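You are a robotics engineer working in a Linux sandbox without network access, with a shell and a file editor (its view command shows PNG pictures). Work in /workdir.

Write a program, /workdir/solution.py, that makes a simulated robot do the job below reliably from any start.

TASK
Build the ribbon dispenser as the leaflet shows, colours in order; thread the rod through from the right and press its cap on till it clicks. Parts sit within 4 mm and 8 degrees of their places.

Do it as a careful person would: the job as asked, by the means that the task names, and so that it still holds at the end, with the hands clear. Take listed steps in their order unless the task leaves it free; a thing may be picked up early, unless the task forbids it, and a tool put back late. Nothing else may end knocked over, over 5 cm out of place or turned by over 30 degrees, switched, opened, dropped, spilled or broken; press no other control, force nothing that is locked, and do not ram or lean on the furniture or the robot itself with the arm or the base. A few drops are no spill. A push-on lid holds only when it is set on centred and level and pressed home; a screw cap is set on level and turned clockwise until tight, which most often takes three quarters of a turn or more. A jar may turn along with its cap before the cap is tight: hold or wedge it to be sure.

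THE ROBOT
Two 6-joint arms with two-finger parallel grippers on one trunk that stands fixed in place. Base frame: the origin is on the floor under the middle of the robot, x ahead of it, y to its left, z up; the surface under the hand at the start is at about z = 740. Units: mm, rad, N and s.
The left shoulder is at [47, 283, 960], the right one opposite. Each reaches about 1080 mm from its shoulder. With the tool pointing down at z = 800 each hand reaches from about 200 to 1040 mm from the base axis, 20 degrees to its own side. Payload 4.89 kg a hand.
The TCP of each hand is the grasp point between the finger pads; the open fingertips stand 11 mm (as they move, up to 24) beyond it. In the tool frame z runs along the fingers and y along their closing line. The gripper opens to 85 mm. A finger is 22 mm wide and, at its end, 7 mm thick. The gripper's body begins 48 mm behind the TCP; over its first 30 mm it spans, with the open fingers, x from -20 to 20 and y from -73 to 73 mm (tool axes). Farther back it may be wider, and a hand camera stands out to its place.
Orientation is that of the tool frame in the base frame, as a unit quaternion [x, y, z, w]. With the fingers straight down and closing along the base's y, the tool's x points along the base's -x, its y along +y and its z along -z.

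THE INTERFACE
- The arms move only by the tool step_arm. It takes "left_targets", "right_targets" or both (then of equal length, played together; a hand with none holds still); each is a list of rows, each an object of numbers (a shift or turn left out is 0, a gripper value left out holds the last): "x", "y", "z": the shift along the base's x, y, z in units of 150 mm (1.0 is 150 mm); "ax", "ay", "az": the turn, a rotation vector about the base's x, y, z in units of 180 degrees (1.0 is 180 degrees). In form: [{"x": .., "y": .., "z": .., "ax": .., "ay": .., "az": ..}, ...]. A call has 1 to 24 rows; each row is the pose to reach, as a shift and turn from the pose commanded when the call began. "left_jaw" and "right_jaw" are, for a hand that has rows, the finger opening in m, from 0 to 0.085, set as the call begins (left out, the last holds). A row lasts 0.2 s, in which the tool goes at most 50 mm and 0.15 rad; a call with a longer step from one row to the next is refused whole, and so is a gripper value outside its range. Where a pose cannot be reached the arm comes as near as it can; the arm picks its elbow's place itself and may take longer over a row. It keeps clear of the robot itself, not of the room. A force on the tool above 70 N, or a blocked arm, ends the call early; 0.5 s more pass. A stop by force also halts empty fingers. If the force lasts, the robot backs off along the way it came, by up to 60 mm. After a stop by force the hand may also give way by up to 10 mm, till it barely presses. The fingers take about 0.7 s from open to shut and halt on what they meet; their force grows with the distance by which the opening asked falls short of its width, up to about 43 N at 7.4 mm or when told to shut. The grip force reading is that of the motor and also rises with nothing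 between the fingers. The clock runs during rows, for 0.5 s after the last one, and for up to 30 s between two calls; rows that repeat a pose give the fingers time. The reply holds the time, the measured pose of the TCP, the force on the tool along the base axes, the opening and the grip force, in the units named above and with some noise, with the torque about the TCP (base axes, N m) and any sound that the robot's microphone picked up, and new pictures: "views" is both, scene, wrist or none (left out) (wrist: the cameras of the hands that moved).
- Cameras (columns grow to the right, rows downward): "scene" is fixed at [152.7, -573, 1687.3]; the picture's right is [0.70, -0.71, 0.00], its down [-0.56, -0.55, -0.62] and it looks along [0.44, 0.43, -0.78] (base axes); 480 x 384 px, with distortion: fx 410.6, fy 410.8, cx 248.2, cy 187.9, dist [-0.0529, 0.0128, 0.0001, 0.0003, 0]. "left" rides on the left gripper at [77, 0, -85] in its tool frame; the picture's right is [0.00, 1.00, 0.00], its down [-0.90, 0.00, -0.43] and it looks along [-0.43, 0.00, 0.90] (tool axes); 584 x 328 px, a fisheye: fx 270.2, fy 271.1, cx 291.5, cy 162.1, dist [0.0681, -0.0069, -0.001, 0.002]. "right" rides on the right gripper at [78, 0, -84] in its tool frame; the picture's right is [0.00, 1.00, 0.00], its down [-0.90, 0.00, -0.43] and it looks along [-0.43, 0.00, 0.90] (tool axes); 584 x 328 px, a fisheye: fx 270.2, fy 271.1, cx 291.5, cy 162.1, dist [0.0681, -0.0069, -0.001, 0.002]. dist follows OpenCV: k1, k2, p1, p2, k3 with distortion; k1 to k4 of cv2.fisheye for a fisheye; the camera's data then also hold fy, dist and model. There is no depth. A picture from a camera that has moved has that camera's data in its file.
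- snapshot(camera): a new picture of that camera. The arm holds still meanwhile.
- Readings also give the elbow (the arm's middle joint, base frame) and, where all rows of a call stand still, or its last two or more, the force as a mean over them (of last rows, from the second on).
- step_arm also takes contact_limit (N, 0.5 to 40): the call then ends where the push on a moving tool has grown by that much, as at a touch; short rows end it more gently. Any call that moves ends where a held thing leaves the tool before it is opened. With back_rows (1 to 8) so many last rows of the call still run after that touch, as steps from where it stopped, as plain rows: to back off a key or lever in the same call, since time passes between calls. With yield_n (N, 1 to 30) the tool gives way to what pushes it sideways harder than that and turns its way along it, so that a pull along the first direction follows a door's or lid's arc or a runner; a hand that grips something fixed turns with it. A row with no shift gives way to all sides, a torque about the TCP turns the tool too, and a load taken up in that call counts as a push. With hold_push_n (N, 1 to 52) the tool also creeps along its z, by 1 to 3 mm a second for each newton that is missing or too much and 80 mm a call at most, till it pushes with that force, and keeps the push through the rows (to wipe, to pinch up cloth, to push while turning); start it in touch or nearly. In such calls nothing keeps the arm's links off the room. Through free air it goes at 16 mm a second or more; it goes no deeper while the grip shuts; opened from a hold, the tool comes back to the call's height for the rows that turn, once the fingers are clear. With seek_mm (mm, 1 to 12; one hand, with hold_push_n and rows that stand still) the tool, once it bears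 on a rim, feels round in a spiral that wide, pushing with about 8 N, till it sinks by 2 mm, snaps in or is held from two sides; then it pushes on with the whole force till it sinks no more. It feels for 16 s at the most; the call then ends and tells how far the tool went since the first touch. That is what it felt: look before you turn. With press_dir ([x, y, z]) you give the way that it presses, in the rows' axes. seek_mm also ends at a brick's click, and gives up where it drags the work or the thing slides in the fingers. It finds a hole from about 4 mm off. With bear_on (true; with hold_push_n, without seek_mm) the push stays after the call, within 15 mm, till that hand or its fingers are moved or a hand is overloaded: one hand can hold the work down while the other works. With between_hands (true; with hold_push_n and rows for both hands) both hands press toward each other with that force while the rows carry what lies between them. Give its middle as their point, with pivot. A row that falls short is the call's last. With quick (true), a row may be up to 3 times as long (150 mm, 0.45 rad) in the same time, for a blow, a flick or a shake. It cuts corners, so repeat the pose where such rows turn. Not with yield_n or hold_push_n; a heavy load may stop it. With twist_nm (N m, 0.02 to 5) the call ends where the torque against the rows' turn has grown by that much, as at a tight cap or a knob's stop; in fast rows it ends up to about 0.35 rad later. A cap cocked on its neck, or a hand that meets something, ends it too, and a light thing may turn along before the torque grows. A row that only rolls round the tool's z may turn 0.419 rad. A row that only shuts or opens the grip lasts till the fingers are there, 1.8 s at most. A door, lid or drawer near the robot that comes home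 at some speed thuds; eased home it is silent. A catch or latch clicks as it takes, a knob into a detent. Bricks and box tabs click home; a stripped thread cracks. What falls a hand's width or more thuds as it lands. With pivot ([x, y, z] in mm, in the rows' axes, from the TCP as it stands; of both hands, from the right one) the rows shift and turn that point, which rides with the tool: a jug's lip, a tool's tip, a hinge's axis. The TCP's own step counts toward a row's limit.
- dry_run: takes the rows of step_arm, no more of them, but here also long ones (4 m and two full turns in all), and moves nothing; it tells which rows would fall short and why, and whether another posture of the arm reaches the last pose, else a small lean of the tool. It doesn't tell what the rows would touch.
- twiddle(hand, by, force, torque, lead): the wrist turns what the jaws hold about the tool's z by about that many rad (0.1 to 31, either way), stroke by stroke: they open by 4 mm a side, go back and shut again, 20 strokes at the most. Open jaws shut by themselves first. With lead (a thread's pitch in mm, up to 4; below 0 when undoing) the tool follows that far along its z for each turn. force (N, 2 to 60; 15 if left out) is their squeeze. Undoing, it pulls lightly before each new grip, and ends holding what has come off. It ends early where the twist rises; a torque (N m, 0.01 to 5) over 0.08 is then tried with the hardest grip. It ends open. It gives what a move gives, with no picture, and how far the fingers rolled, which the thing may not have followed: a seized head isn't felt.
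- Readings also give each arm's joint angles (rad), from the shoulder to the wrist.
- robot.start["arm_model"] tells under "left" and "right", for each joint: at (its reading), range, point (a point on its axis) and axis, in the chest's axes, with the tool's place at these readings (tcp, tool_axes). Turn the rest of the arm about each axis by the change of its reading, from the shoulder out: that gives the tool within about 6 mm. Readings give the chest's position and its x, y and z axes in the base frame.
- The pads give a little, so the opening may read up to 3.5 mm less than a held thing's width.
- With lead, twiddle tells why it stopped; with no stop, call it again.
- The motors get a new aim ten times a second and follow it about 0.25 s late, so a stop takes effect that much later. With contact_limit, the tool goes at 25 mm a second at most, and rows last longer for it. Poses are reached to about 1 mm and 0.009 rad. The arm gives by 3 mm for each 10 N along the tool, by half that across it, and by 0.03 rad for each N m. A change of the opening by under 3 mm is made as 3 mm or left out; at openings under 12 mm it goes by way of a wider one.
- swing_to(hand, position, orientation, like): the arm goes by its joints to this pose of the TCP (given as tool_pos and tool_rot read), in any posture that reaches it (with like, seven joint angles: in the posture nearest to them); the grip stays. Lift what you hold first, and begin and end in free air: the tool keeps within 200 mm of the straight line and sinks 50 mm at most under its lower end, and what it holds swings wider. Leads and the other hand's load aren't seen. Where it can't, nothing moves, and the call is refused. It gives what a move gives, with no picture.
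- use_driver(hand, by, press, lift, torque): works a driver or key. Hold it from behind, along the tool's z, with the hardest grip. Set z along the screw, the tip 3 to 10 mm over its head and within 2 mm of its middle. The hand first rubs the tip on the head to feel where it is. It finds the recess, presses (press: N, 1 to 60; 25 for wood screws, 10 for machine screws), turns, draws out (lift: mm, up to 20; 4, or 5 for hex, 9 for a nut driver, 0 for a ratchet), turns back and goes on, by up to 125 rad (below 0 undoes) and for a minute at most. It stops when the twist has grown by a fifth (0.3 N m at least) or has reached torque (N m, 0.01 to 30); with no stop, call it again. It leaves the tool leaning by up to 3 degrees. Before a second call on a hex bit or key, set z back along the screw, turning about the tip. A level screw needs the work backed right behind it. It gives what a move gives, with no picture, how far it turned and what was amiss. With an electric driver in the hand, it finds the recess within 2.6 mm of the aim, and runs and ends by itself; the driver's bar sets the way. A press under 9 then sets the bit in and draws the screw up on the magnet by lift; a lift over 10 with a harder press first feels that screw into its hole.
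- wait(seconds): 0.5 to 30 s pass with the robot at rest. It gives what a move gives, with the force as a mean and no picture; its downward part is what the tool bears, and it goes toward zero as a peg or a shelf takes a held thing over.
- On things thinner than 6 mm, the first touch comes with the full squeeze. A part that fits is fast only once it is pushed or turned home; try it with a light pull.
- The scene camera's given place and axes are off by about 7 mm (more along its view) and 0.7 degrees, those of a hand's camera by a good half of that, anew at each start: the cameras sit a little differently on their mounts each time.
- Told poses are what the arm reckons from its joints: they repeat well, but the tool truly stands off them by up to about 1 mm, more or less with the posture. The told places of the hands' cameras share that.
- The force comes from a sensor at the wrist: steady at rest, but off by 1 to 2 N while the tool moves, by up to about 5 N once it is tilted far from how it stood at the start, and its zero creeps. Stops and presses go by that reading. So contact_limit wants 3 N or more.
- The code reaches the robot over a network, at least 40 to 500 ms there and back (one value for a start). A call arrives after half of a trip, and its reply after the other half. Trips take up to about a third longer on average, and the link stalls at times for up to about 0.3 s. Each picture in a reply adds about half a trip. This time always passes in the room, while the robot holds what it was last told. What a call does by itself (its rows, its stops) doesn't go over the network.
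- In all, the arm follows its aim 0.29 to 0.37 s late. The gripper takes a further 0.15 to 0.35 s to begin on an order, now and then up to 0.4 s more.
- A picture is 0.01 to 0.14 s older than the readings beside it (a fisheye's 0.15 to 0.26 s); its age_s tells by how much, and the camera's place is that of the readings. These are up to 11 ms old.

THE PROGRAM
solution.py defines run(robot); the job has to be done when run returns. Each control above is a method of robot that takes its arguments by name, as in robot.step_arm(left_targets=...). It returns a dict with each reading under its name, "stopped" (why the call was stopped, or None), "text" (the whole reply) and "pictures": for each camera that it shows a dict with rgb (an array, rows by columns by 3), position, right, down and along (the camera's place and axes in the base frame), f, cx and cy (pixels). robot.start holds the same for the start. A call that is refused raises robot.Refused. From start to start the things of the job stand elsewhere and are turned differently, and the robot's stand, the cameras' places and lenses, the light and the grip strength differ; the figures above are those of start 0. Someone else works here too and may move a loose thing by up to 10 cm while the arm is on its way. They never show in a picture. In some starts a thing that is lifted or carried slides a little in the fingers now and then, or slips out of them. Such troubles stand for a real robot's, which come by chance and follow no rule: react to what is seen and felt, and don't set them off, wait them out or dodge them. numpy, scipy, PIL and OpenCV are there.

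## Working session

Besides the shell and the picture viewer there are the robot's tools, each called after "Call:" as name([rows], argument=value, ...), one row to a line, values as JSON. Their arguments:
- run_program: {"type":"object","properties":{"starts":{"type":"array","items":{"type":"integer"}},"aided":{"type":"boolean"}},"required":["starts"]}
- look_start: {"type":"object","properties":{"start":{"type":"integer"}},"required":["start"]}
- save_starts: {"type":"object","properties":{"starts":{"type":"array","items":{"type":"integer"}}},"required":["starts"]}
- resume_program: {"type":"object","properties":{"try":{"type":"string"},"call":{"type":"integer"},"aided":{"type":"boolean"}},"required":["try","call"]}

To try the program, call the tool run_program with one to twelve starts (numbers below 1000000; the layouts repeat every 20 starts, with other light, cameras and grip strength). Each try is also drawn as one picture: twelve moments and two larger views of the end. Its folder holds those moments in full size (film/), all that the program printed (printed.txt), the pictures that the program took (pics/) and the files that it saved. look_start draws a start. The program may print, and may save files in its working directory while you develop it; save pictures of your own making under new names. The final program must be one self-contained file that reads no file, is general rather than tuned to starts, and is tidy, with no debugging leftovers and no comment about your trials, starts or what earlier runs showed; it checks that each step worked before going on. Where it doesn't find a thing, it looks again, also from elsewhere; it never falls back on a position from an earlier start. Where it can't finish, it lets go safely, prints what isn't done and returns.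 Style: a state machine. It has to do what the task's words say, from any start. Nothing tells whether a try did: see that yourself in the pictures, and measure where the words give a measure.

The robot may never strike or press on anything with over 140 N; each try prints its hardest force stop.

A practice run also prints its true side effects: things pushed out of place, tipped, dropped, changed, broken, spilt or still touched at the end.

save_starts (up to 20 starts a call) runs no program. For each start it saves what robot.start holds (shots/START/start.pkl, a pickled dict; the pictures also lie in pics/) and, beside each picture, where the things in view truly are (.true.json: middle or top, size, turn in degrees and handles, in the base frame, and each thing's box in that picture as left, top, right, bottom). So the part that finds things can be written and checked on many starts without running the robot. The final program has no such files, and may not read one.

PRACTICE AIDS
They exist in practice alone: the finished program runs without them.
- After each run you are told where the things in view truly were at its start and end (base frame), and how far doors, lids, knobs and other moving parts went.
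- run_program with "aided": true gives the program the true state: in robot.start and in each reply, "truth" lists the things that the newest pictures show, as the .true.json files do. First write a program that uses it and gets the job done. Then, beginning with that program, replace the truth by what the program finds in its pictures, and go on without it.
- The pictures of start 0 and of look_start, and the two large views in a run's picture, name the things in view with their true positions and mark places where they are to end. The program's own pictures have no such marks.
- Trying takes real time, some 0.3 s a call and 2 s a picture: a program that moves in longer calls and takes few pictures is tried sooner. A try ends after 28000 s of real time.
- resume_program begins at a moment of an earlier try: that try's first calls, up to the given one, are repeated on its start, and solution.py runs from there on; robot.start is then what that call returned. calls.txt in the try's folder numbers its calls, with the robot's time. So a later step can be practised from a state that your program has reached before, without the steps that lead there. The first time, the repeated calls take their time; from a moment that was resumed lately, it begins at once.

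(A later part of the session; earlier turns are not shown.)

```bash
cd /workdir && cat src/g_parts.py
```

```text
# ====================================================================== the parts: how each is found, held and put in

def on_table(where):
    return shift(z=TABLE_Z - where[2, 3]) @ where


class Hold(NamedTuple):
    """A way to hold a part."""

    tool: np.ndarray  # the tool's pose in the part's frame
    width: float  # between the pads
    cost: float  # what speaks against it
    wobble: float  # by how much the part can tilt against the pads

    @property
    def opening(self):
        return min(self.width + 18, 85)


def pinch(fingertips, width, cost=0.0, wobble=0.2):
    """The hold that has the middle between the fingers' ends at a pose."""
    return Hold(fingertips @ shift(z=-finger_reach(width)), width, cost, wobble)


def by_corners(tilt):
    """The pose of tilted fingertips whose low corners are at the origin."""
    sin, cos = np.sin(np.radians(tilt)), np.cos(np.radians(tilt))
    return shift(-11 * cos * np.sign(tilt), 0, 11 * abs(sin)) @ lean(tilt)


def spins(step=15):
    return [turn(Z, yaw) for yaw in range(0, 360, step)]


class Part(Thing):
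    """A thing that is looked for and taken up. Subclasses tell its looks, its holds and its way into the dispenser."""

    axis = None  # of a round part
    symmetries = [EYE]  # the poses that map it onto itself
    rests = [EYE]  # the attitudes in which it lies on something level, the most useful first
    attitudes = [EYE]  # a sample of those that it may have after a fall
    holds = []
    good_fit = 0.5  # the least score of its edges in pictures
    good_share = 0.45  # the least share of it that has its tone in pictures
    off_tone = 1.0  # what a smaller share takes off the score
    leeway = 0.0  # what is let off the score after a search
    snug = spread((1, 1, 0.7), (1, 1, 1))  # how far off its pose can be in a stand or a seat
    way_out = Z  # from its seat, in the frame of the base
    depth = SLOT_DEPTH  # how far from its seat it first can touch
    show = 70.0  # how far from its seat both cameras measure it
    watch_tilt = -30.0  # of the hand that looks on

    def __init__(self, name, shape, tone, hand, seat=None):
        super().__init__(name, shape, EYE)
        self.tone = tone
        self.hand = hand  # the one that puts it in
        self.seat = seat  # the pose that it is to have in the frame of the base; for the base itself, on the table
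        self.niches = []  # the stand or seat that it may fall into: each a thing, and a pose in that thing's frame
        self.freedom = self.loose(EYE)  # how far off its pose can be
        self.mirages = []  # where it seemed to be, and was not found on a closer look
        self.hold = None
        self.done = False

    @property
    def watch_points(self):
        """The point of it that goes in first, and the point of the base where it does."""
        return self.shape.middle, carry(self.seat, self.shape.middle)

    def stand_on(self, board, place):
        self.parent, self.place, self.freedom = board, place, self.snug
        self.niches.append((board, place))
        return self

    def likeness(self, fit):
        """By how much a fit is better than it has to be."""
        refuted = sum(np.linalg.norm(carry(fit.pose, self.shape.middle) - mirage) < 15 for mirage in self.mirages)
        doubts = 0.04 * refuted + self.off_tone * (fit.share(self.tone) < self.good_share)
        return fit.score - self.good_fit + self.leeway - doubts

    def remoteness(self, points):
        """How far points are from where its hand works best."""
        return np.linalg.norm(points[..., :2] - [620, 150 * self.hand.sign], axis=-1)

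    def level_frame(self, where):
        """The room's axes at its middle, in its own frame."""
        return pose(self.shape.middle, where[:3, :3].T)

    def loose(self, where):
        angle = min(10, 400 / self.shape.radius)
        return spread((4, 4, 4), (angle, angle, angle), self.level_frame(where))

    def planar(self, where):
        return spread((3, 3, 0), (0, 0, min(5, 170 / self.shape.radius)), self.level_frame(where))

    def slip_freedom(self):
        """How it can move between the pads."""
        return spread((2.5, 0.7, 2.5), (self.hold.wobble, 4, self.hold.wobble), inverse(self.place) @ shift(z=14))

    def squared(self, where):
        """The same pose, with a round part turned about its axis so that its y axis is level."""
        if self.axis is None:
            return where
        upward, up = abs(np.cross(Y, self.axis)), where[2, :3]
        return where @ turn(self.axis, np.degrees(np.arctan2(self.axis @ np.cross(upward, up), upward @ up)))

    def landings(self):
        """Its attitudes at all yaws."""
        yaws = np.linspace(0, 360, int(1.2 * self.shape.radius) + 8, endpoint=False)
        return [turn(Z, yaw) @ attitude for attitude in self.attitudes
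                for yaw in (yaws if self.axis is None or abs(attitude[2, :3] @ self.axis) < 0.99 else [0])]

    def guesses(self, views, area, covers):
        """Poses that its colours suggest, each with how far off it can be."""
        return []

    def askew(self, niche):
        """Poses in which it can stick in a stand or seat that it has dropped into, each with how far off it can be."""
        return []


class Board(Part):
    def __init__(self, name, place):
        super().__init__(name, BOARD, gray, None)
        self.put(place)

    def guesses(self, views, area, covers):
        where = on_table(find(views, BOARD_STENCIL, area, yaw_of(self.pose) + np.arange(-45, 46, 3), covers)[1])
        return [(where, self.planar(where))]


class Base(Part):
    good_fit, good_share = 0.55, 0.25
    holds = [pinch(shift(0, SLOT_Y, BASE_TOP + 1.2) @ spin @ DOWN, 47.0) for spin in spins(180)]

    def __init__(self, hand):
        super().__init__("base", BASE, beech, hand)

    def guesses(self, views, area, covers):
        score, where = find(views, BASE_STENCIL, area, range(0, 360, 3), covers)
        freedom = spread((4, 8, 0), (0, 0, 2))
        flipped = where @ shift(y=2 * SLOT_Y) @ turn(Z, 180)
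        return [(on_table(where), freedom), (on_table(flipped), freedom)] if score > 0.35 else []


class Plate(Part):
    off_tone = 0.18
    snug = spread((1.5, 0.3, 0), (0, 0, 0))
    symmetries = spins(180)
    rests = [turn(Y, -90), turn(Y, 90)]
    attitudes = [turn(Y, -tilt) for tilt in (*range(0, 121, 15), 150)]
    attitudes += [tilt @ turn(Y, -90) for tilt in leaning(30, (30, 150, 210, 330)) + leaning(90, (0, 30, 60, 120, 150))
                  + leaning(60, (18, 54, 126, 162, 198, 234, 306, 342))]

    def __init__(self, name, shape, tone, hand, x):
        super().__init__(name, shape, tone, hand, shift(x, SLOT_Y, BASE_TOP - SLOT_DEPTH))
        thickness, width, height = 2 * shape.skin[:, 0].max(), 2 * shape.skin[:, 1].max(), shape.skin[:, 2].max()
        by_faces = turn(Z, 90) @ DOWN
        self.holds = [pinch(shift(z=33) @ by_faces, thickness)]
        self.holds += [pinch(shift(z=33) @ turn(X, angle) @ shift(z=5) @ by_faces, thickness, 0.2 * abs(angle))
                       for angle in (-60, -40, -20, 20, 40, 60)]
        for spin, tilt, (sink, cost) in product(spins(180), (62, 45, -45, 25, -25, 0), ((3, 25), (-0.5, 29))):
            fingertips = turn(Y, 90) @ spin @ shift(z=-sink - thickness / 2) @ by_corners(tilt)
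            self.holds += [pinch(side @ shift(z=z) @ fingertips, width, cost + more, 1.5)
                           for side in self.symmetries for z, more in ((35, 0), (18, 5))]
            self.holds += [pinch(shift(z=height / 2) @ turn(X, 90) @ fingertips, height, cost + 4, 1.5)]

    def likeness(self, fit):
        """A piece of its outline fits any straight edge, so it needs many edge points to bear it out."""
        return super().likeness(fit) - 0.05 - fit.score * 40 / (fit.count + 40)

    def askew(self, niche):
        freedom = spread((0.6, 5, 5), (8, 0.8, 0.5), shift(*self.shape.middle))
        return [(self.shape.standing(pose(rotation=niche[:3, :3]) @ turn(X, angle), niche[:3, 3]), freedom)
                for angle in range(10, 360, 20)]


class Roll(Part):
    axis, depth, watch_tilt = Z, 54.0, -25.0
    symmetries = [flip @ spin for flip in (EYE, turn(Y, 180)) for spin in spins()]
    rests = [EYE, turn(Y, 180), turn(Y, -90)]
    attitudes = [turn(Y, -tilt) for tilt in (0, 22, 45, 68, 90)]
    holds = [pinch(shift(z=1.5) @ turn(Z, 180 * (tilt < 0)) @ lean(tilt) @ shift(z=3.5), 56.0, cost, 0.5)
             for tilt, cost in ((55, 0), (45, 5), (-45, 9), (25, 14), (0, 14), (90, 14))]
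    holds += [pinch(shift(z=3) @ DOWN, 56.0, 24, 0.5)]

    def __init__(self, colour, hand):
        seat = shift(ROLL_XS[colour], SLOT_Y, AXIS_HEIGHT) @ pose(rotation=np.array([Z, -Y, X]).T)
        super().__init__(colour + " roll", ROLL, RIBBONS[colour], hand, seat)
        self.good_share = 0.3 if colour == "white" else 0.12

    def guesses(self, views, area, covers):
        score, where = find(views, roll_stencil(self.tone), area, covers=covers)
        return [(where @ shift(z=-12.5), self.loose(where))] if score > 0.6 else []


class Rod(Part):
    axis, watch_tilt = X, -45.0
    good_fit, good_share = 0.45, 0.35
    snug = spread((5, 3, 0.7), (0, 0.4, 2), shift(x=-90))
    way_out, depth, show = X, ROD_SHAFT, ROD_SHAFT + 14
    rests = [turn(Y, -2.4)]
    attitudes = [turn(Y, tilt) for tilt in (-18, -10, -2.4, 5, 13)]
    holds = [pinch(shift(x=12.5) @ turn(Z, 180) @ lean(tilt) @ shift(z=beyond), 22.0, cost)
             for tilt, beyond, cost in ((-35, 4.5, 0), (-35, 2.5, 4))]
    holds += [pinch(shift(x=8, z=-5) @ spin @ DOWN, 22.0, 14) for spin in spins(180)]
    watch_points = np.array([30 - ROD_SHAFT, 0, 0]), np.array([END_X - 20, SLOT_Y, AXIS_HEIGHT])

    def __init__(self, hand):
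        super().__init__("rod", ROD, dark, hand, shift(END_X + 4, SLOT_Y, AXIS_HEIGHT))

    def slip_freedom(self):
        return spread((2, 0.3, 2), (0, 2.5, 0.8), shift(x=8))


class Cap(Part):
    axis, good_fit = Z, 0.57
    way_out, depth, show = -X, 14.0, 30.0
    symmetries = spins()
    rests = [EYE, turn(Y, -90), turn(Y, 180)]
    attitudes = [turn(Y, -tilt) for tilt in range(0, 181, 45)]
    holds = [pinch(shift(z=-1.5) @ lean(-35), 22.0, 0, 0.5), pinch(shift(z=3) @ lean(-55) @ shift(z=3), 22.0, 6, 0.5)]
    holds += [pinch(lean(tilt) @ shift(z=1.5), 22.0, 14, 0.5) for tilt in range(-135, 181, 45)]
    holds += [pinch(shift(-3, aside) @ turn(Y, 90) @ turn(Z, 90) @ DOWN, 20.0, 18 + abs(aside), 0.5)
              for aside in (0, 4, -4)]

    def __init__(self, hand):
        seat = shift(-END_X - 14, SLOT_Y, AXIS_HEIGHT) @ pose(rotation=np.array([-Z, -Y, -X]).T)
        super().__init__("cap", CAP, cherry, hand, seat)

    def guesses(self, views, area, covers):
        found = [find(views, stencil, area, covers=covers) for stencil in CAP_STENCILS]
        return [(where @ shift(z=-7), spread((4, 4, 0.5), (0, 0, 0))) for score, where in found if score > 0.3]


class Guide(Part):
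    depth, show = 14.0, 30.0
    symmetries = spins(180)
    rests = [EYE, turn(X, 90), turn(X, -90)]
    attitudes = [turn(Y, pitch) @ turn(X, roll) for pitch in (0, -10, 10) for roll in (0, 45, 90, 180)]
    holds = [pinch(shift(z=13.5 + 11 * abs(np.sin(np.radians(tilt)))) @ turn(Z, 90) @ lean(tilt), 35.2, 0.4 * abs(tilt))
             for tilt in (0, -20, -35, -50, 50, -90, 90)]

    def __init__(self, hand):
        super().__init__("guide", GUIDE, walnut, hand, shift(0, PEG_Y, BASE_TOP))

    def guesses(self, views, area, covers):
        score, where = find(views, GUIDE_STENCIL, area, range(0, 180, 3), covers)
        freedom = spread((5, 5, 5), (3, 6, 2), shift(z=8))
        return [(where @ shift(z=-6) @ rest @ shift(z=-6), freedom) for rest in self.rests] if score > 0.35 else []
```

```bash
cd /workdir && cat src/e_hand.py src/f_bench.py
```

```text
# ====================================================================== one arm

class Setback(Exception):
    """A step did not work. The state machine decides how to go on."""


class Lost(Setback):
    """A thing is not where it was thought to be."""

    def __init__(self, thing, hints=()):
        super().__init__(f"the {thing.name} is not where it was")
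        self.thing, self.hints = thing, list(hints)  # fits that were not good enough to be it


class NoWay(Setback):
    """No clear way leads to a pose."""


class Blocked(Setback):
    """An arm has met something with its links."""


def lean(degrees):
    """Fingers down, tilted so that the camera rises (above zero) or sinks (below zero)."""
    return turn(Y, degrees) @ DOWN


def straight(start, goal, step, step_degrees=7.5):
    """Poses along the straight way from start to goal, without the start."""
    way = goal[:3, 3] - start[:3, 3]
    spin = Rotation.from_matrix(goal[:3, :3] @ start[:3, :3].T).as_rotvec()
    count = int(np.ceil(max(np.linalg.norm(way) / step, np.degrees(np.linalg.norm(spin)) / step_degrees, 1)))
    return [pose(start[:3, 3] + way * k / count, Rotation.from_rotvec(spin * k / count).as_matrix() @ start[:3, :3])
            for k in range(1, count + 1)]


class Hand:
    """One arm with its gripper and camera."""

    UPPER_ARM, FOREARM, SIDE_STEP, WRIST_STEP, TOOL_LENGTH = 425.0, 392.0, 127.0, 100.0, 242.0
    ROLL_RANGE = 175.0
    girth = 65.0  # the radius of its wrist and forearm

    def __init__(self, robot, side):
        self.robot, self.side = robot, side
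        self.sign = 1 if side == "left" else -1
        self.shoulder = np.add(robot.start["chest position"], robot.start["arm_model"][side]["point"][0])
        self.home = shift(500, self.sign * 480, TABLE_Z + 300) @ DOWN
        self.camera = Camera()
        self.partner = self.load = None
        self.unloaded = np.zeros(3)  # the force read just before the load was taken
        self.read(robot.start)
        self.aim, self.doubt = self.pose, 1.0  # the pose that the arm was last told, and the variance of that guess

    def read(self, reply):
        self.pose = pose(reply[self.side + "_tool_pos"], Rotation.from_quat(reply[self.side + "_tool_rot"]).as_matrix())
        self.gap = reply[self.side + "_finger_gap"]
        self.force = np.array(reply[self.side + "_contact_force"])
        self.reply = reply

    @property
    def gripper(self):
        return gripper_shape(round(self.gap)), self.pose

    @property
    def parked(self):
        return apart(self.aim, self.home)[0] < 10

    @property
    def idle(self):
        """Whether it hangs over the work with nothing in it."""
        return not self.load and not self.parked

    # ---- kinematics

    def wrist(self, position, direction):
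        """The wrist's centre, the normal of the arm's plane and the middle wrist axis, for a tool point and axis."""
        centre = position - self.TOOL_LENGTH * direction
        out = centre - self.shoulder
        side = np.clip(self.sign * self.SIDE_STEP / np.hypot(out[0], out[1]), -1, 1)
        azimuth = np.arctan2(out[1], out[0]) + np.arcsin(side)
        normal = np.array([-np.sin(azimuth), np.cos(azimuth), 0])
        return centre, normal, unit(np.cross(direction, normal))

    def roll(self, tool):
        """The angle of the last joint."""
        axis = self.wrist(tool[:3, 3], tool[:3, 2])[2]
        return np.degrees(np.arctan2(np.cross(axis, tool[:3, 0]) @ tool[:3, 2], -axis @ tool[:3, 0]))

    def posture(self, tool):
        """How well a pose is within reach (above zero: reached), and the middles of balls round wrist and forearm."""
        centre, normal, axis = self.wrist(tool[:3, 3], tool[:3, 2])
        joint = centre - self.WRIST_STEP * axis + self.sign * self.SIDE_STEP * normal
        out = joint - self.shoulder
        span = np.linalg.norm(out)
        along = min((span ** 2 + self.UPPER_ARM ** 2 - self.FOREARM ** 2) / (2 * span), self.UPPER_ARM)
        aside = np.sqrt(self.UPPER_ARM ** 2 - along ** 2)
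        elbow = self.shoulder + along * unit(out) + aside * unit(np.cross(out, normal))
        fold = angle_between(tool[:3, 2], joint - elbow)
        bend = abs(90 - angle_between(tool[:3, 2], normal))
        ease = min(self.UPPER_ARM + self.FOREARM - 8 - span, span - 180,
                   3 * min(self.ROLL_RANGE - 6 - abs(self.roll(tool)), 75 - bend, 140 - fold))
        housings = ((centre, tool[:3, 2]), (centre - self.WRIST_STEP * axis, axis), (joint, normal))
        balls = [middle + offset * way for middle, way in housings for offset in (-30, 30)]
        balls += [joint + (elbow - joint) * share for share in np.arange(0.1, 1, 0.15)]
        return ease, np.array(balls)

    def sweep(self, start, goal, step=42.0):
        """Like a straight way, but the last joint turns evenly, so that it never has to pass its stops."""
        rolls = self.roll(start), self.roll(goal)
        tilt = untwist(swing(start[:3, 2], goal[:3, 2]))
        count = max(len(straight(start, goal, step)), int(abs(rolls[1] - rolls[0]) / 9))
        while True:
            poses = []
            for share in np.arange(1, count + 1) / count:
                position = start[:3, 3] + share * (goal[:3, 3] - start[:3, 3])
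                direction = twist(tilt * share)[:3, :3] @ start[:3, 2]
                spin = turn(-direction, rolls[0] + share * (rolls[1] - rolls[0]))[:3, :3]
                x_axis = spin @ -self.wrist(position, direction)[2]
                poses.append(pose(position, np.c_[x_axis, np.cross(direction, x_axis), direction]))
            if max(apart(a, b)[1] for a, b in zip([start] + poses, poses)) < 8.2 or count > 150:
                return poses
            count += 1 + count // 6

    def way(self, start, goal):
        """With a load, the way that turns it least, if the wrist can follow that; else a sweep."""
        poses = straight(start, goal, 42)
        rolls = [self.roll(tool) for tool in [start] + poses]
        if self.load and abs(np.diff(rolls)).max() < 15 and all(self.posture(tool)[0] > 0 for tool in poses):
            return poses
        return self.sweep(start, goal)

    # ---- moving

    def send(self, poses, jaw=None, **options):
        """One call of the arm. Returns why it was stopped, or None."""
        rows = []
        for target in poses:
            way = (target[:3, 3] - self.aim[:3, 3]) / 150
            spin = Rotation.from_matrix(target[:3, :3] @ self.aim[:3, :3].T).as_rotvec() / np.pi
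            rows.append(dict(zip(("x", "y", "z", "ax", "ay", "az"), map(float, np.r_[way, spin]))))
        options[self.side + "_targets"] = rows
        if jaw is not None:
            options[self.side + "_jaw"] = jaw / 1000
        moved = apart(self.aim, poses[-1])[0] > 4
        self.read(self.robot.step_arm(**options))
        self.partner.read(self.reply)
        if self.reply["stopped"] and apart(self.partner.aim, self.partner.pose)[0] > 1:
            self.partner.aim, self.partner.doubt = self.partner.pose, 4.0
        stopped = self.reply["stopped"]
        distance, angle = apart(self.pose, poses[-1])
        if stopped and "row's line" in stopped:
            way = [step for a, b in zip([self.aim] + poses, poses) for step in straight(a, b, 0.2)]
            self.aim = min(way, key=lambda step: np.linalg.norm((step - self.pose)[:3, 3]))
        elif stopped or distance > 15 or angle > 6:
            self.aim, self.doubt = self.pose, 4.0
        else:
            self.aim = poses[-1]
            if moved and not options.get("contact_limit"):
                gain = self.doubt / (self.doubt + 0.2)
                self.aim = self.aim @ twist(gain * untwist(inverse(self.aim) @ self.pose))
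                self.doubt = (1 - gain) * self.doubt + 0.01
        for hand in (self, self.partner):
            if hand.load and f"({hand.side} hand): the held thing left the tool" in str(stopped):
                raise Setback(f"the {hand.load.name} slipped out of the fingers")
        if "arm was blocked" in str(stopped):
            self.girth += 12
            raise Blocked(f"the {self.side} arm has met something")
        return stopped

    def follow(self, poses, jaw=None, **options):
        for first in range(0, len(poses), 20):
            if self.send(poses[first:first + 20], jaw, **options):
                return self.reply["stopped"]
            jaw = None
        return None

    def go(self, poses, jaw=None):
        """A move through free air."""
        stopped = self.follow(poses, jaw)
        if stopped or apart(self.pose, poses[-1])[0] > 8:
            raise Setback(f"the {self.side} arm did not get through ({stopped or 'fell short'})")

    def slide(self, goal, step=20.0, jaw=None):
        self.go(straight(self.aim, goal, step), jaw)

    def rise(self, height, step=15.0):
        self.slide(shift(z=height) @ self.aim, step)

    def feel(self, goal, limit, step=2.0):
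        """A straight move that ends at a touch. Returns by how much it stayed short of the goal."""
        way = unit(goal[:3, 3] - self.aim[:3, 3])
        self.follow(straight(self.aim, goal, step), contact_limit=limit)
        return (goal[:3, 3] - self.pose[:3, 3]) @ way

    def rub(self, across, along):
        """Bears lightly on the rim that the load has met and circles over it, so that the load can sink in."""
        centre = shift(z=-1.5) @ self.aim
        circles = [min(1, (21 - k) / 8) * (np.sin(k) * across + np.cos(k) * along) for k in range(22)]
        self.send([shift(*offset) @ centre for offset in circles] + [centre])

    def wiggle(self):
        """A dying sway that leaves a held part in the middle of its play."""
        centre = self.aim
        sways = [centre @ flat(0.5 * size, size, 0, 0) for size in (1.6, -1.3, 1.0, -0.7)]
        sways += [centre @ turn(Z, size) for size in (2.2, -1.8, 1.4, -1.0, 0.6, 0)]
        self.send([sway for sway in sways for _ in range(2)])

    def grip(self, opening):
        self.send([self.aim] * 6, opening)

    def look(self):
        self.send([self.aim] * 2, views="wrist")
        pictures = self.reply["pictures"] or self.robot.snapshot(camera=self.side)["pictures"]
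        return View(pictures[self.side], self.camera, self.gap)


# ====================================================================== what is where, and how to get there

class Bench:
    """Both hands and all known things, with collision checks and ways between poses."""

    def __init__(self, robot):
        self.left, self.right = Hand(robot, "left"), Hand(robot, "right")
        self.left.partner, self.right.partner = self.right, self.left
        self.things, self.boards, self.lost = [], [], []
        self.front = None  # the table's near edge

    def shapes(self, without=()):
        return [(thing.shape, thing.pose) for thing in self.things if thing not in without and thing not in self.lost]

    def riders(self, carrier):
        return [thing for thing in self.things if carrier is not None and thing.parent is carrier]

    def off_boards(self, points):
        """How far points lie outside the boards' outlines; negative over a board."""
        local = np.array([carry(inverse(board.pose), points)[..., :2] for board in self.boards])
        return (abs(local) - BOARD_HALF).max(-1).min(0)

    def inland(self, points):
        """How far points lie behind the table's near edge."""
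        return points[..., 0] - np.polyval(self.front, points[..., 1])

    def ground(self, point):
        """The point of the table or of a board under a point."""
        return np.r_[point[:2], TABLE_Z + BOARD_TOP * (self.off_boards(point) < 0)]

    def room(self, hand, tool, gap=None, without=(), limit=30.0):
        """The least clearance of an arm, its gripper and its load at a pose, up to a limit."""
        gripper = gripper_shape(round(hand.gap if gap is None else gap))
        movers = [(gripper, tool)]
        if hand.load and hand.load not in without:
            movers.append((hand.load.shape, tool @ hand.load.place))
        other, girth, obstacles = hand.partner, hand.girth, self.shapes([hand.load, *self.riders(hand.load), *without])
        balls = hand.posture(tool)[1]
        limit = min(limit, balls[:, 2].min() - girth - TABLE_Z)
        if other not in without:
            other_balls = other.posture(other.pose)[1]
            limit = min(limit, np.linalg.norm(balls[:, None] - other_balls, axis=2).min() - girth - other.girth)
            limit = gripper.distance(carry(inverse(tool), other_balls), limit + girth) - girth
            obstacles.append(other.gripper)
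        for shape, where in movers:
            limit = min(limit, carry(where, shape.skin)[:, 2].min() - TABLE_Z)
        for shape, where in obstacles:
            limit = shape.distance(carry(inverse(where), balls), limit + girth) - girth
            for mover, mover_pose in movers:
                limit = room_between(mover, mover_pose, shape, where, limit)
        return limit

    def route(self, hand, goal, gap, margin, brink=120.0):
        """The lowest way to a pose that keeps a margin, except near ends that are themselves tighter."""
        ends = [(end[:3, 3], self.room(hand, end, gap, limit=margin)) for end in (hand.aim, goal)]
        if ends[1][1] < 2:
            return None

        def clear(tool):
            wanted = min(room + 0.2 * np.linalg.norm(tool[:3, 3] - end) for end, room in ends)
            return self.room(hand, tool, gap, limit=margin) >= min(margin, wanted) - 1

        for stops in self.detours(hand, goal, brink):
            poses = [way for a, b in zip([hand.aim] + stops, stops) for way in hand.way(a, b)]
            if all(hand.posture(way)[0] > -5 for way in poses) \
                    and all(clear(way) for a, b in zip([hand.aim] + poses, poses) for way in straight(a, b, 22)):
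                return poses
        return None

    def make_way(self, hand, poses, gap=None, margin=15):
        """Parks the other hand if it is free and too near to any of these poses."""
        other = hand.partner
        if other.idle and any(self.room(hand, tool, gap, self.things) < margin for tool in poses):
            self.park(other)

    def travel(self, hand, goal, jaw=None):
        """Takes a hand to a pose. The other hand makes way if it has to and can."""
        gap, other = max(hand.gap, jaw or 0), hand.partner
        if goal is not hand.home:
            self.make_way(hand, [goal], gap, 20)
        poses = self.route(hand, goal, gap, 14)
        if poses is None and other.idle and goal is not hand.home:
            self.park(other)
            poses = self.route(hand, goal, gap, 14)
        poses = poses or self.route(hand, goal, gap, 7) or self.route(hand, goal, gap, 7, -np.inf)
        if poses is None:
            raise NoWay(f"no clear way for the {hand.side} hand")
        hand.go(poses, jaw)

    def detours(self, hand, goal, brink):
        """Lists of stops, from low to high. None draws a load nearer to the table's edge than the brink."""
        yield [goal]
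        start = hand.aim
        for height in TABLE_Z + np.array([100, 130, 170, 220, 290, 370]):
            up, over = (shift(z=max(0, height - end[2, 3])) @ end for end in (start, goal))
            yield [up, over, goal]
            sweep = hand.sweep(up, over)
            via = sweep[len(sweep) // 2]
            most = max(0, self.inland(via[:3, 3]) - brink) if hand.load else np.inf
            for back in sorted({min(60, most), min(via[0, 3] - 560, most)} - {0}, key=abs):
                yield [up, shift(x=-back) @ via, over, goal]
        if goal is hand.home:  # it may have to be drawn out from under the other arm first
            for length, way, aside in product((70, 140), (-start[:3, 2], -X, X), (0, 200)):
                out = shift(*(length * way)) @ start
                yield [out, shift(y=hand.sign * aside) @ out, goal]

    def park(self, hand):
        if not hand.parked:
            self.travel(hand, hand.home)

    # ---- looking

    def look(self, hand):
        view = hand.look()
        view.blockers = [hand.partner.gripper]
        return view

    def viewpoint(self, point, yaw, tilt, distance):
        """The tool pose from which a point appears in the part of the picture that the fingers leave free."""
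        rotation = turn(Z, yaw) @ lean(tilt)
        camera = rotation @ CAMERA_IN_TOOL
        return shift(*(point - carry(camera @ turn(X, 13), distance * Z))) @ rotation

    def look_at(self, hand, point, yaw=0.0, tilt=0.0, distance=220.0):
        """A picture of a point, from the feasible pose that is nearest to the wanted one."""
        changes = product((0, -20, 20, -45, 45, -80, 80), (0, -15, 15, -30), (0, 50, 110, 200))
        choices = [(abs(dyaw) + 1.5 * abs(dtilt) + 0.6 * more, yaw + dyaw, tilt + dtilt, distance + more)
                   for dyaw, dtilt, more in changes]
        jaw, movable = None if hand.load else 85, [hand.partner] * hand.partner.idle
        for _, *choice in sorted(choices):
            tool = self.viewpoint(point, *choice)
            if hand.posture(tool)[0] > 10 and self.room(hand, tool, jaw, movable) >= 20:
                with suppress(NoWay):
                    self.travel(hand, tool, jaw)
                    return self.look(hand)
        raise NoWay(f"no place for the {hand.side} camera")

    def look_round(self, hand, point, angles, distance):
        """Pictures of a point from those of some yaws and tilts that can be reached; two at the least."""
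        views = []
        for yaw, tilt in angles:
            with suppress(NoWay):
                views.append(self.look_at(hand, point, yaw, tilt, distance))
        if len(views) < 2:
            raise NoWay(f"too few places for the {hand.side} camera")
        return views
```

```bash
cd /workdir && cat brief.py t61.py t63.py hs.py; ls runs/030_start97; tail -60 runs/030_start97/printed.txt | cut -c1-220
```

```text
import sys,glob,re
for d in sorted(glob.glob(f'runs/{sys.argv[1]}*'),key=lambda d:(d.split('_')[0],int(re.findall(r'\d+',d)[-1]))):
    L=[l for l in open(d+'/printed.txt').read().split('\n') if l.strip(' .=')]; out=[]; n=0; seen={}
    for l in L:
        m=re.match(r'#(\d+) (\w+)',l)
        if m: n=m[1]
        if re.match(r'[A-Z_]+: |Not |Traceback|\w*Error|     plan',l) and 'injected' not in l or 'left the tool' in l or m and m[2]=='PUSH':
            l=re.sub(r' +',' ',l.strip()).replace('the ','').replace('is not where it was','lost').replace('dropped ','')[:125]; k=re.sub(r'[-\d. ]+','',l)
            seen[k]=seen.get(k,0)+1
            if seen[k]<4 or 'FAULT' in l: out.append(f'{n} {l}')
    print('==',d[5:],L[-1][4:]); print('\n'.join('  '+o for o in out))
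import sys
from ev import *
pat,state,call=sys.argv[1],sys.argv[2],int(sys.argv[3])
for run,c,job,views in events(pat,state):
    if c!=call: continue
    part=job.part
    print(run,c,part.name,part.middle,len(views))
    for t in views[0].truth or []:
        if 'divider' in str(t.get('name')) or 'base' in str(t.get('name')): print(t)
    ims=[]
    at=np.array(eval(sys.argv[4])) if len(sys.argv)>4 else part.middle
    for v in views[:6]:
        ims.append(draw(v,[(part.shape,part.pose)][:int(len(sys.argv)<=5)] or [(BASE,job.base.pose)],4,(520,420),at=at))
    while len(ims)%3: ims.append(ims[0]*0)
    cv2.imwrite('v/a.png',np.vstack([np.hstack(ims[i:i+3]) for i in range(0,len(ims),3)])[...,::-1])
    break
import sys
from ev import *
pat=sys.argv[1]; calls=[int(c) for c in sys.argv[2].split(',')]
d=runs(pat)[0]; log,ck=openrun(d)
keys=sorted(ck); ims=[]
for c in calls:
    nxt=keys[keys.index(c)+1] if c in keys else c
    _,job=getjob(ck,c); _,job2=getjob(ck,nxt)
    part=job2.part
    for i in range(c+1,nxt+1):
        if log[i][2].get('pictures'):
            v=getview(job2,log[i][2])
            ims.append(label(draw(v,[(part.shape,part.pose)],4,(520,420)),str(i)))
while len(ims)%3: ims.append(ims[0]*0)
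cv2.imwrite('v/a.png',np.vstack([np.hstack(ims[i:i+3]) for i in range(0,len(ims),3)])[...,::-1])
"""Test set of first searches: (run, call, truth centre, tilt)."""
from ev import *
import os
def load(run,c):
    log,ck=openrun('/workdir/runs/'+run); _,job=getjob(ck,c); part=job.lost[0]
    if part.tone is wood: part.tone=plywood
    for p in job.parts:
        if not hasattr(p,'niches'): p.niches=[]
    job.setbacks=0
    views=[]
    for i in range(c+1,len(log)):
        if log[i][2].get('pictures'): views.append(getview(job,log[i][2]))
        if len(views)==3: break
    return job,part,views
if __name__=='__main__':
    out=[]
    for run,c,job,views in (e for b in ('021','025','026','027','028') for e in events(b,'SEARCH')):
        if not job.lost or len(views)<3: continue
        part=job.lost[0]; name=ns['_NAMES'][id(part.shape)]
        others=[p for p in job.parts if p.shape is part.shape and p is not part]
        ts={tuple(t['centre']):t for v in views[:3] for t in v.truth if t['name']==name and all(np.linalg.norm(p.middle-t['centre'])>12 for p in others)}
        if len(ts)!=1: print(run,c,part.name,'truths',len(ts)); continue
        (m,t),=ts.items(); m=np.array(m)
        if any(r==run and np.linalg.norm(m-mm)<3 for r,_,_,mm,_ in out): continue
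        d=np.linalg.norm((m-part.middle)[:2])
        print(run,c,part.name,m,t['tilt'],t['foot_top_z'],'d %.0f'%d,flush=True)
        if d<160: out.append((run,c,part.name,m,t['tilt']))
    pickle.dump(out,open('hs.pkl','wb')); print(len(out))
calls.txt
ckpt.pkl
film
film.png
log.pkl
pics
printed.txt
solution.py
     f1037 #290 divider v3 sc 0.90 n74 d[-0.6, -27.7, 9.4] r[0.1, -0.0, 0.2] err [-17.6, -51.4, -36.7] tilt 0 dyaw 0.1
     f1038 #290 divider v3 sc 0.23 n157 d[-0.2, -20.4, -10.2] r[-13.8, -0.1, -0.0] err [6.4, -55.6, -14.8] tilt 0 dyaw -0.0
     f1039 #290 divider v3 sc 0.20 n170 d[-0.2, -31.3, -3.4] r[-25.9, -0.1, -0.1] err [8.2, -55.8, -13.2] tilt 0 dyaw 0.0
     f1040 #290 divider v3 sc 0.12 n196 d[-0.1, -7.4, 4.2] r[-0.1, 0.0, 0.1] err [-4.2, -54.1, -8.3] tilt 0 dyaw -0.0
     f1041 #290 divider v3 sc 0.16 n177 d[0.0, -1.8, 7.4] r[0.9, 0.1, 0.0] err [-7.5, -53.7, -7.6] tilt 0 dyaw 0.0
     f1042 #290 divider v3 sc 0.22 n208 d[0.1, -2.7, -8.4] r[-8.5, -0.8, -0.2] err [-11.4, -52.7, 8.5] tilt 0 dyaw 0.4
     f1043 #290 divider v3 sc 0.15 n177 d[0.1, -2.4, 5.9] r[-15.8, 0.1, -0.1] err [-10.8, -53.2, -7.9] tilt 0 dyaw 0.1
     f1044 #290 divider v3 sc 0.05 n152 d[-0.2, 15.1, 0.2] r[-5.5, -0.0, -0.0] err [-19.7, -51.5, -16.9] tilt 0 dyaw 0.1
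     f1045 #290 divider v3 sc 0.69 n76 d[-0.9, 39.1, 9.3] r[19.3, 0.4, -0.3] err [-11.2, -52.3, -36.1] tilt 0 dyaw -0.2
     f1046 #290 divider v3 sc 0.82 n76 d[-0.7, 27.7, 3.2] r[0.5, 0.1, -0.2] err [-5.1, -53.3, -36.5] tilt 0 dyaw -0.1
     f1047 #290 divider v3 sc 0.30 n93 d[-0.7, 33.9, 7.1] r[3.4, 0.2, -0.2] err [9.1, -55.6, -28.1] tilt 0 dyaw -0.2
     f1048 #290 divider v3 sc 0.11 n226 d[-0.3, 6.7, 7.6] r[9.8, 0.5, 0.1] err [-1.8, -54.5, 8.4] tilt 0 dyaw -0.2
     f1049 #290 divider v3 sc 0.13 n233 d[-0.0, 9.7, 8.5] r[9.6, 0.3, 0.1] err [-0.3, -54.9, 10.9] tilt 0 dyaw 0.0
     f1050 #290 divider v3 sc 0.14 n185 d[0.1, 3.6, 6.6] r[8.3, 0.1, 0.0] err [-7.9, -53.7, 9.6] tilt 0 dyaw 0.1
     f1051 #290 divider v3 sc 0.57 n224 d[0.4, -0.6, 0.2] r[-0.2, 0.0, 4.2] err [0.5, 0.4, 0.4] tilt 0 dyaw 0.6
     f1052 #290 divider v3 sc 0.57 n224 d[-0.4, 0.6, 0.2] r[0.2, -0.0, 4.2] err [0.5, 0.4, 0.4] tilt 0 dyaw 0.6
     f1053 #290 divider v3 sc 0.41 n256 d[2.6, -1.4, -4.0] r[-4.7, -17.6, 2.8] err [-1.2, 6.9, -1.1] tilt 0 dyaw 0.0
     f1054 #290 divider v3 sc 0.35 n253 d[-0.9, -0.2, -2.0] r[-3.5, -0.5, 2.9] err [-8.4, 1.2, 5.6] tilt 0 dyaw 0.6
     f1055 #290 divider v3 sc 0.35 n253 d[-1.3, 0.1, -2.0] r[3.6, 4.7, 5.2] err [-8.4, 1.2, 5.5] tilt 0 dyaw 0.6
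     f1056 #290 divider v3 sc 0.22 n393 d[1.6, -0.6, -1.8] r[5.1, -5.5, -4.3] err [123.1, 90.9, 17.9] tilt 0 dyaw 1.8
     f1057 #290 divider v3 sc 0.34 n344 d[0.2, -4.8, -0.9] r[-9.3, 4.9, -19.5] err [151.0, 90.4, -23.5] tilt 0 dyaw 16.6
     f1058 #290 divider v3 sc 0.34 n304 d[-1.1, -3.3, 1.5] r[-9.2, 5.5, 4.9] err [8.8, -1.3, 7.5] tilt 0 dyaw -1.3
     f1059 #290 divider v3 sc 0.45 n169 d[-1.0, 3.9, -1.6] r[1.3, 2.2, -1.9] err [84.8, 111.1, 13.2] tilt 0 dyaw 89.8
     f1060 #290 divider v3 sc 0.20 n264 d[-0.0, 1.0, -0.2] r[-3.3, 4.0, 5.7] err [80.4, 106.3, 25.6] tilt 0 dyaw 83.7
     f1061 #290 divider v3 sc 0.31 n304 d[-1.5, -12.4, -0.6] r[3.9, -7.7, -15.4] err [127.8, 103.2, -2.8] tilt 0 dyaw -0.2
     f1062 #290 divider v3 sc 0.48 n128 d[-11.2, -14.7, 3.1] r[-3.8, 5.5, -17.4] err [18.3, 31.4, -26.3] tilt 0 dyaw -0.3
     f1063 #290 divider v3 sc 0.23 n237 d[-8.9, -1.6, -0.8] r[4.3, 9.4, -2.8] err [-3.8, 31.1, 8.4] tilt 0 dyaw 2.9
     f1064 #290 divider v3 sc 0.29 n193 d[7.8, -5.4, -12.8] r[-9.6, -1.4, 0.4] err [2.5, 40.0, -15.1] tilt 0 dyaw -1.2
     f1065 #290 divider v3 sc 0.57 n224 d[10.0, -0.1, 1.8] r[-0.2, -20.0, 0.1] err [0.5, 0.4, 0.5] tilt 0 dyaw 0.6
     f1066 #290 divider v3 sc 0.57 n225 d[5.1, 8.6, 1.7] r[17.1, -10.2, -0.0] err [0.5, 0.4, 0.4] tilt 0 dyaw 0.6
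     f1067 #290 divider v3 sc 0.57 n225 d[-5.0, 8.7, 1.6] r[17.3, 9.8, -0.0] err [0.5, 0.4, 0.3] tilt 0 dyaw 0.6
     f1068 #290 divider v3 sc 0.57 n224 d[-10.1, 0.2, 1.5] r[0.2, 20.0, -0.1] err [0.6, 0.4, 0.1] tilt 0 dyaw 0.6
     f1069 #290 divider v3 sc 0.43 n285 d[-5.1, 5.7, -0.1] r[4.7, 9.9, -2.5] err [3.7, 0.5, 0.8] tilt 0 dyaw 0.1
     f1070 #290 divider v3 sc 0.44 n267 d[5.1, 2.0, 0.5] r[-1.0, -9.8, 1.6] err [2.8, 0.2, 1.2] tilt 0 dyaw 0.7
     f1071 #290 divider v3 sc 0.57 n224 d[0.4, -0.6, 0.2] r[-0.2, 0.0, 4.2] err [0.5, 0.4, 0.4] tilt 0 dyaw 0.6
     f1072 #290 divider v3 sc 0.57 n224 d[-0.4, 0.6, 0.2] r[0.2, -0.0, 4.2] err [0.5, 0.4, 0.4] tilt 0 dyaw 0.6
     f1073 #290 divider v3 sc 0.41 n256 d[2.6, -1.4, -4.0] r[-4.7, -17.6, 2.8] err [-1.2, 6.9, -1.1] tilt 0 dyaw 0.0
     f1074 #290 divider v3 sc 0.35 n253 d[-0.9, -0.2, -2.0] r[-3.5, -0.5, 2.9] err [-8.4, 1.2, 5.6] tilt 0 dyaw 0.6
     f1075 #290 divider v3 sc 0.35 n253 d[-1.3, 0.1, -2.0] r[3.6, 4.7, 5.2] err [-8.4, 1.2, 5.5] tilt 0 dyaw 0.6
     f1076 #290 divider v3 sc 0.22 n393 d[1.6, -0.6, -1.8] r[5.1, -5.5, -4.3] err [123.1, 90.9, 17.9] tilt 0 dyaw 1.8
     f1077 #290 divider v3 sc 0.34 n344 d[0.2, -4.8, -0.9] r[-9.3, 4.9, -19.5] err [151.0, 90.4, -23.5] tilt 0 dyaw 16.6
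     f1078 #290 divider v3 sc 0.34 n304 d[-1.1, -3.3, 1.5] r[-9.2, 5.5, 4.9] err [8.8, -1.3, 7.5] tilt 0 dyaw -1.3
     f1079 #290 divider v3 sc 0.23 n229 d[-9.3, -1.1, 1.0] r[2.5, 5.9, -5.8] err [-2.9, 28.5, 9.9] tilt 0 dyaw -0.3
     f1080 #290 divider v3 sc 0.45 n169 d[-1.0, 3.9, -1.6] r[1.3, 2.2, -1.9] err [84.8, 111.1, 13.2] tilt 0 dyaw 89.8
     f1081 #290 divider v3 sc 0.85 n93 d[-2.9, 0.4, -9.9] r[-1.8, 27.1, -5.0] err [-0.3, -0.6, 2.2] tilt 0 dyaw 0.1
     f1082 #290 divider v3 sc 0.20 n264 d[-0.0, 1.0, -0.2] r[-3.3, 4.0, 5.7] err [80.4, 106.3, 25.6] tilt 0 dyaw 83.7
     f1083 #290 divider v3 sc 0.31 n304 d[-1.5, -12.4, -0.6] r[3.9, -7.7, -15.4] err [127.8, 103.2, -2.8] tilt 0 dyaw -0.2
     f1084 #290 divider v3 sc 0.48 n128 d[-11.2, -14.7, 3.1] r[-3.8, 5.5, -17.4] err [18.3, 31.4, -26.3] tilt 0 dyaw -0.3
     f1085 #290 divider v3 sc 0.57 n224 d[10.0, -0.1, 1.8] r[-0.2, -20.0, 0.1] err [0.5, 0.4, 0.5] tilt 0 dyaw 0.6
     f1086 #290 divider v3 sc 0.57 n225 d[5.1, 8.6, 1.7] r[17.1, -10.2, -0.0] err [0.5, 0.4, 0.4] tilt 0 dyaw 0.6
     f1087 #290 divider v3 sc 0.57 n225 d[-5.0, 8.7, 1.6] r[17.3, 9.8, -0.0] err [0.5, 0.4, 0.3] tilt 0 dyaw 0.6
     f1088 #290 divider v3 sc 0.57 n224 d[-10.1, 0.2, 1.5] r[0.2, 20.0, -0.1] err [0.6, 0.4, 0.1] tilt 0 dyaw 0.6
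     f1089 #290 divider v3 sc 0.43 n285 d[-5.1, 5.7, -0.1] r[4.7, 9.9, -2.5] err [3.7, 0.5, 0.8] tilt 0 dyaw 0.1
     f1090 #290 divider v3 sc 0.44 n267 d[5.1, 2.0, 0.5] r[-1.0, -9.8, 1.6] err [2.8, 0.2, 1.2] tilt 0 dyaw 0.7
SEARCH: the divider is nowhere on the table
#290 RECOVER divider
#292 GIVE_UP divider
Not done: divider, divider, white roll, green roll, red roll, yellow roll, purple roll, rod, cap, guide
END calls 294 real 4046 cpu 1158 clock 1290.8
                                                                                                                                                                                                                            
```

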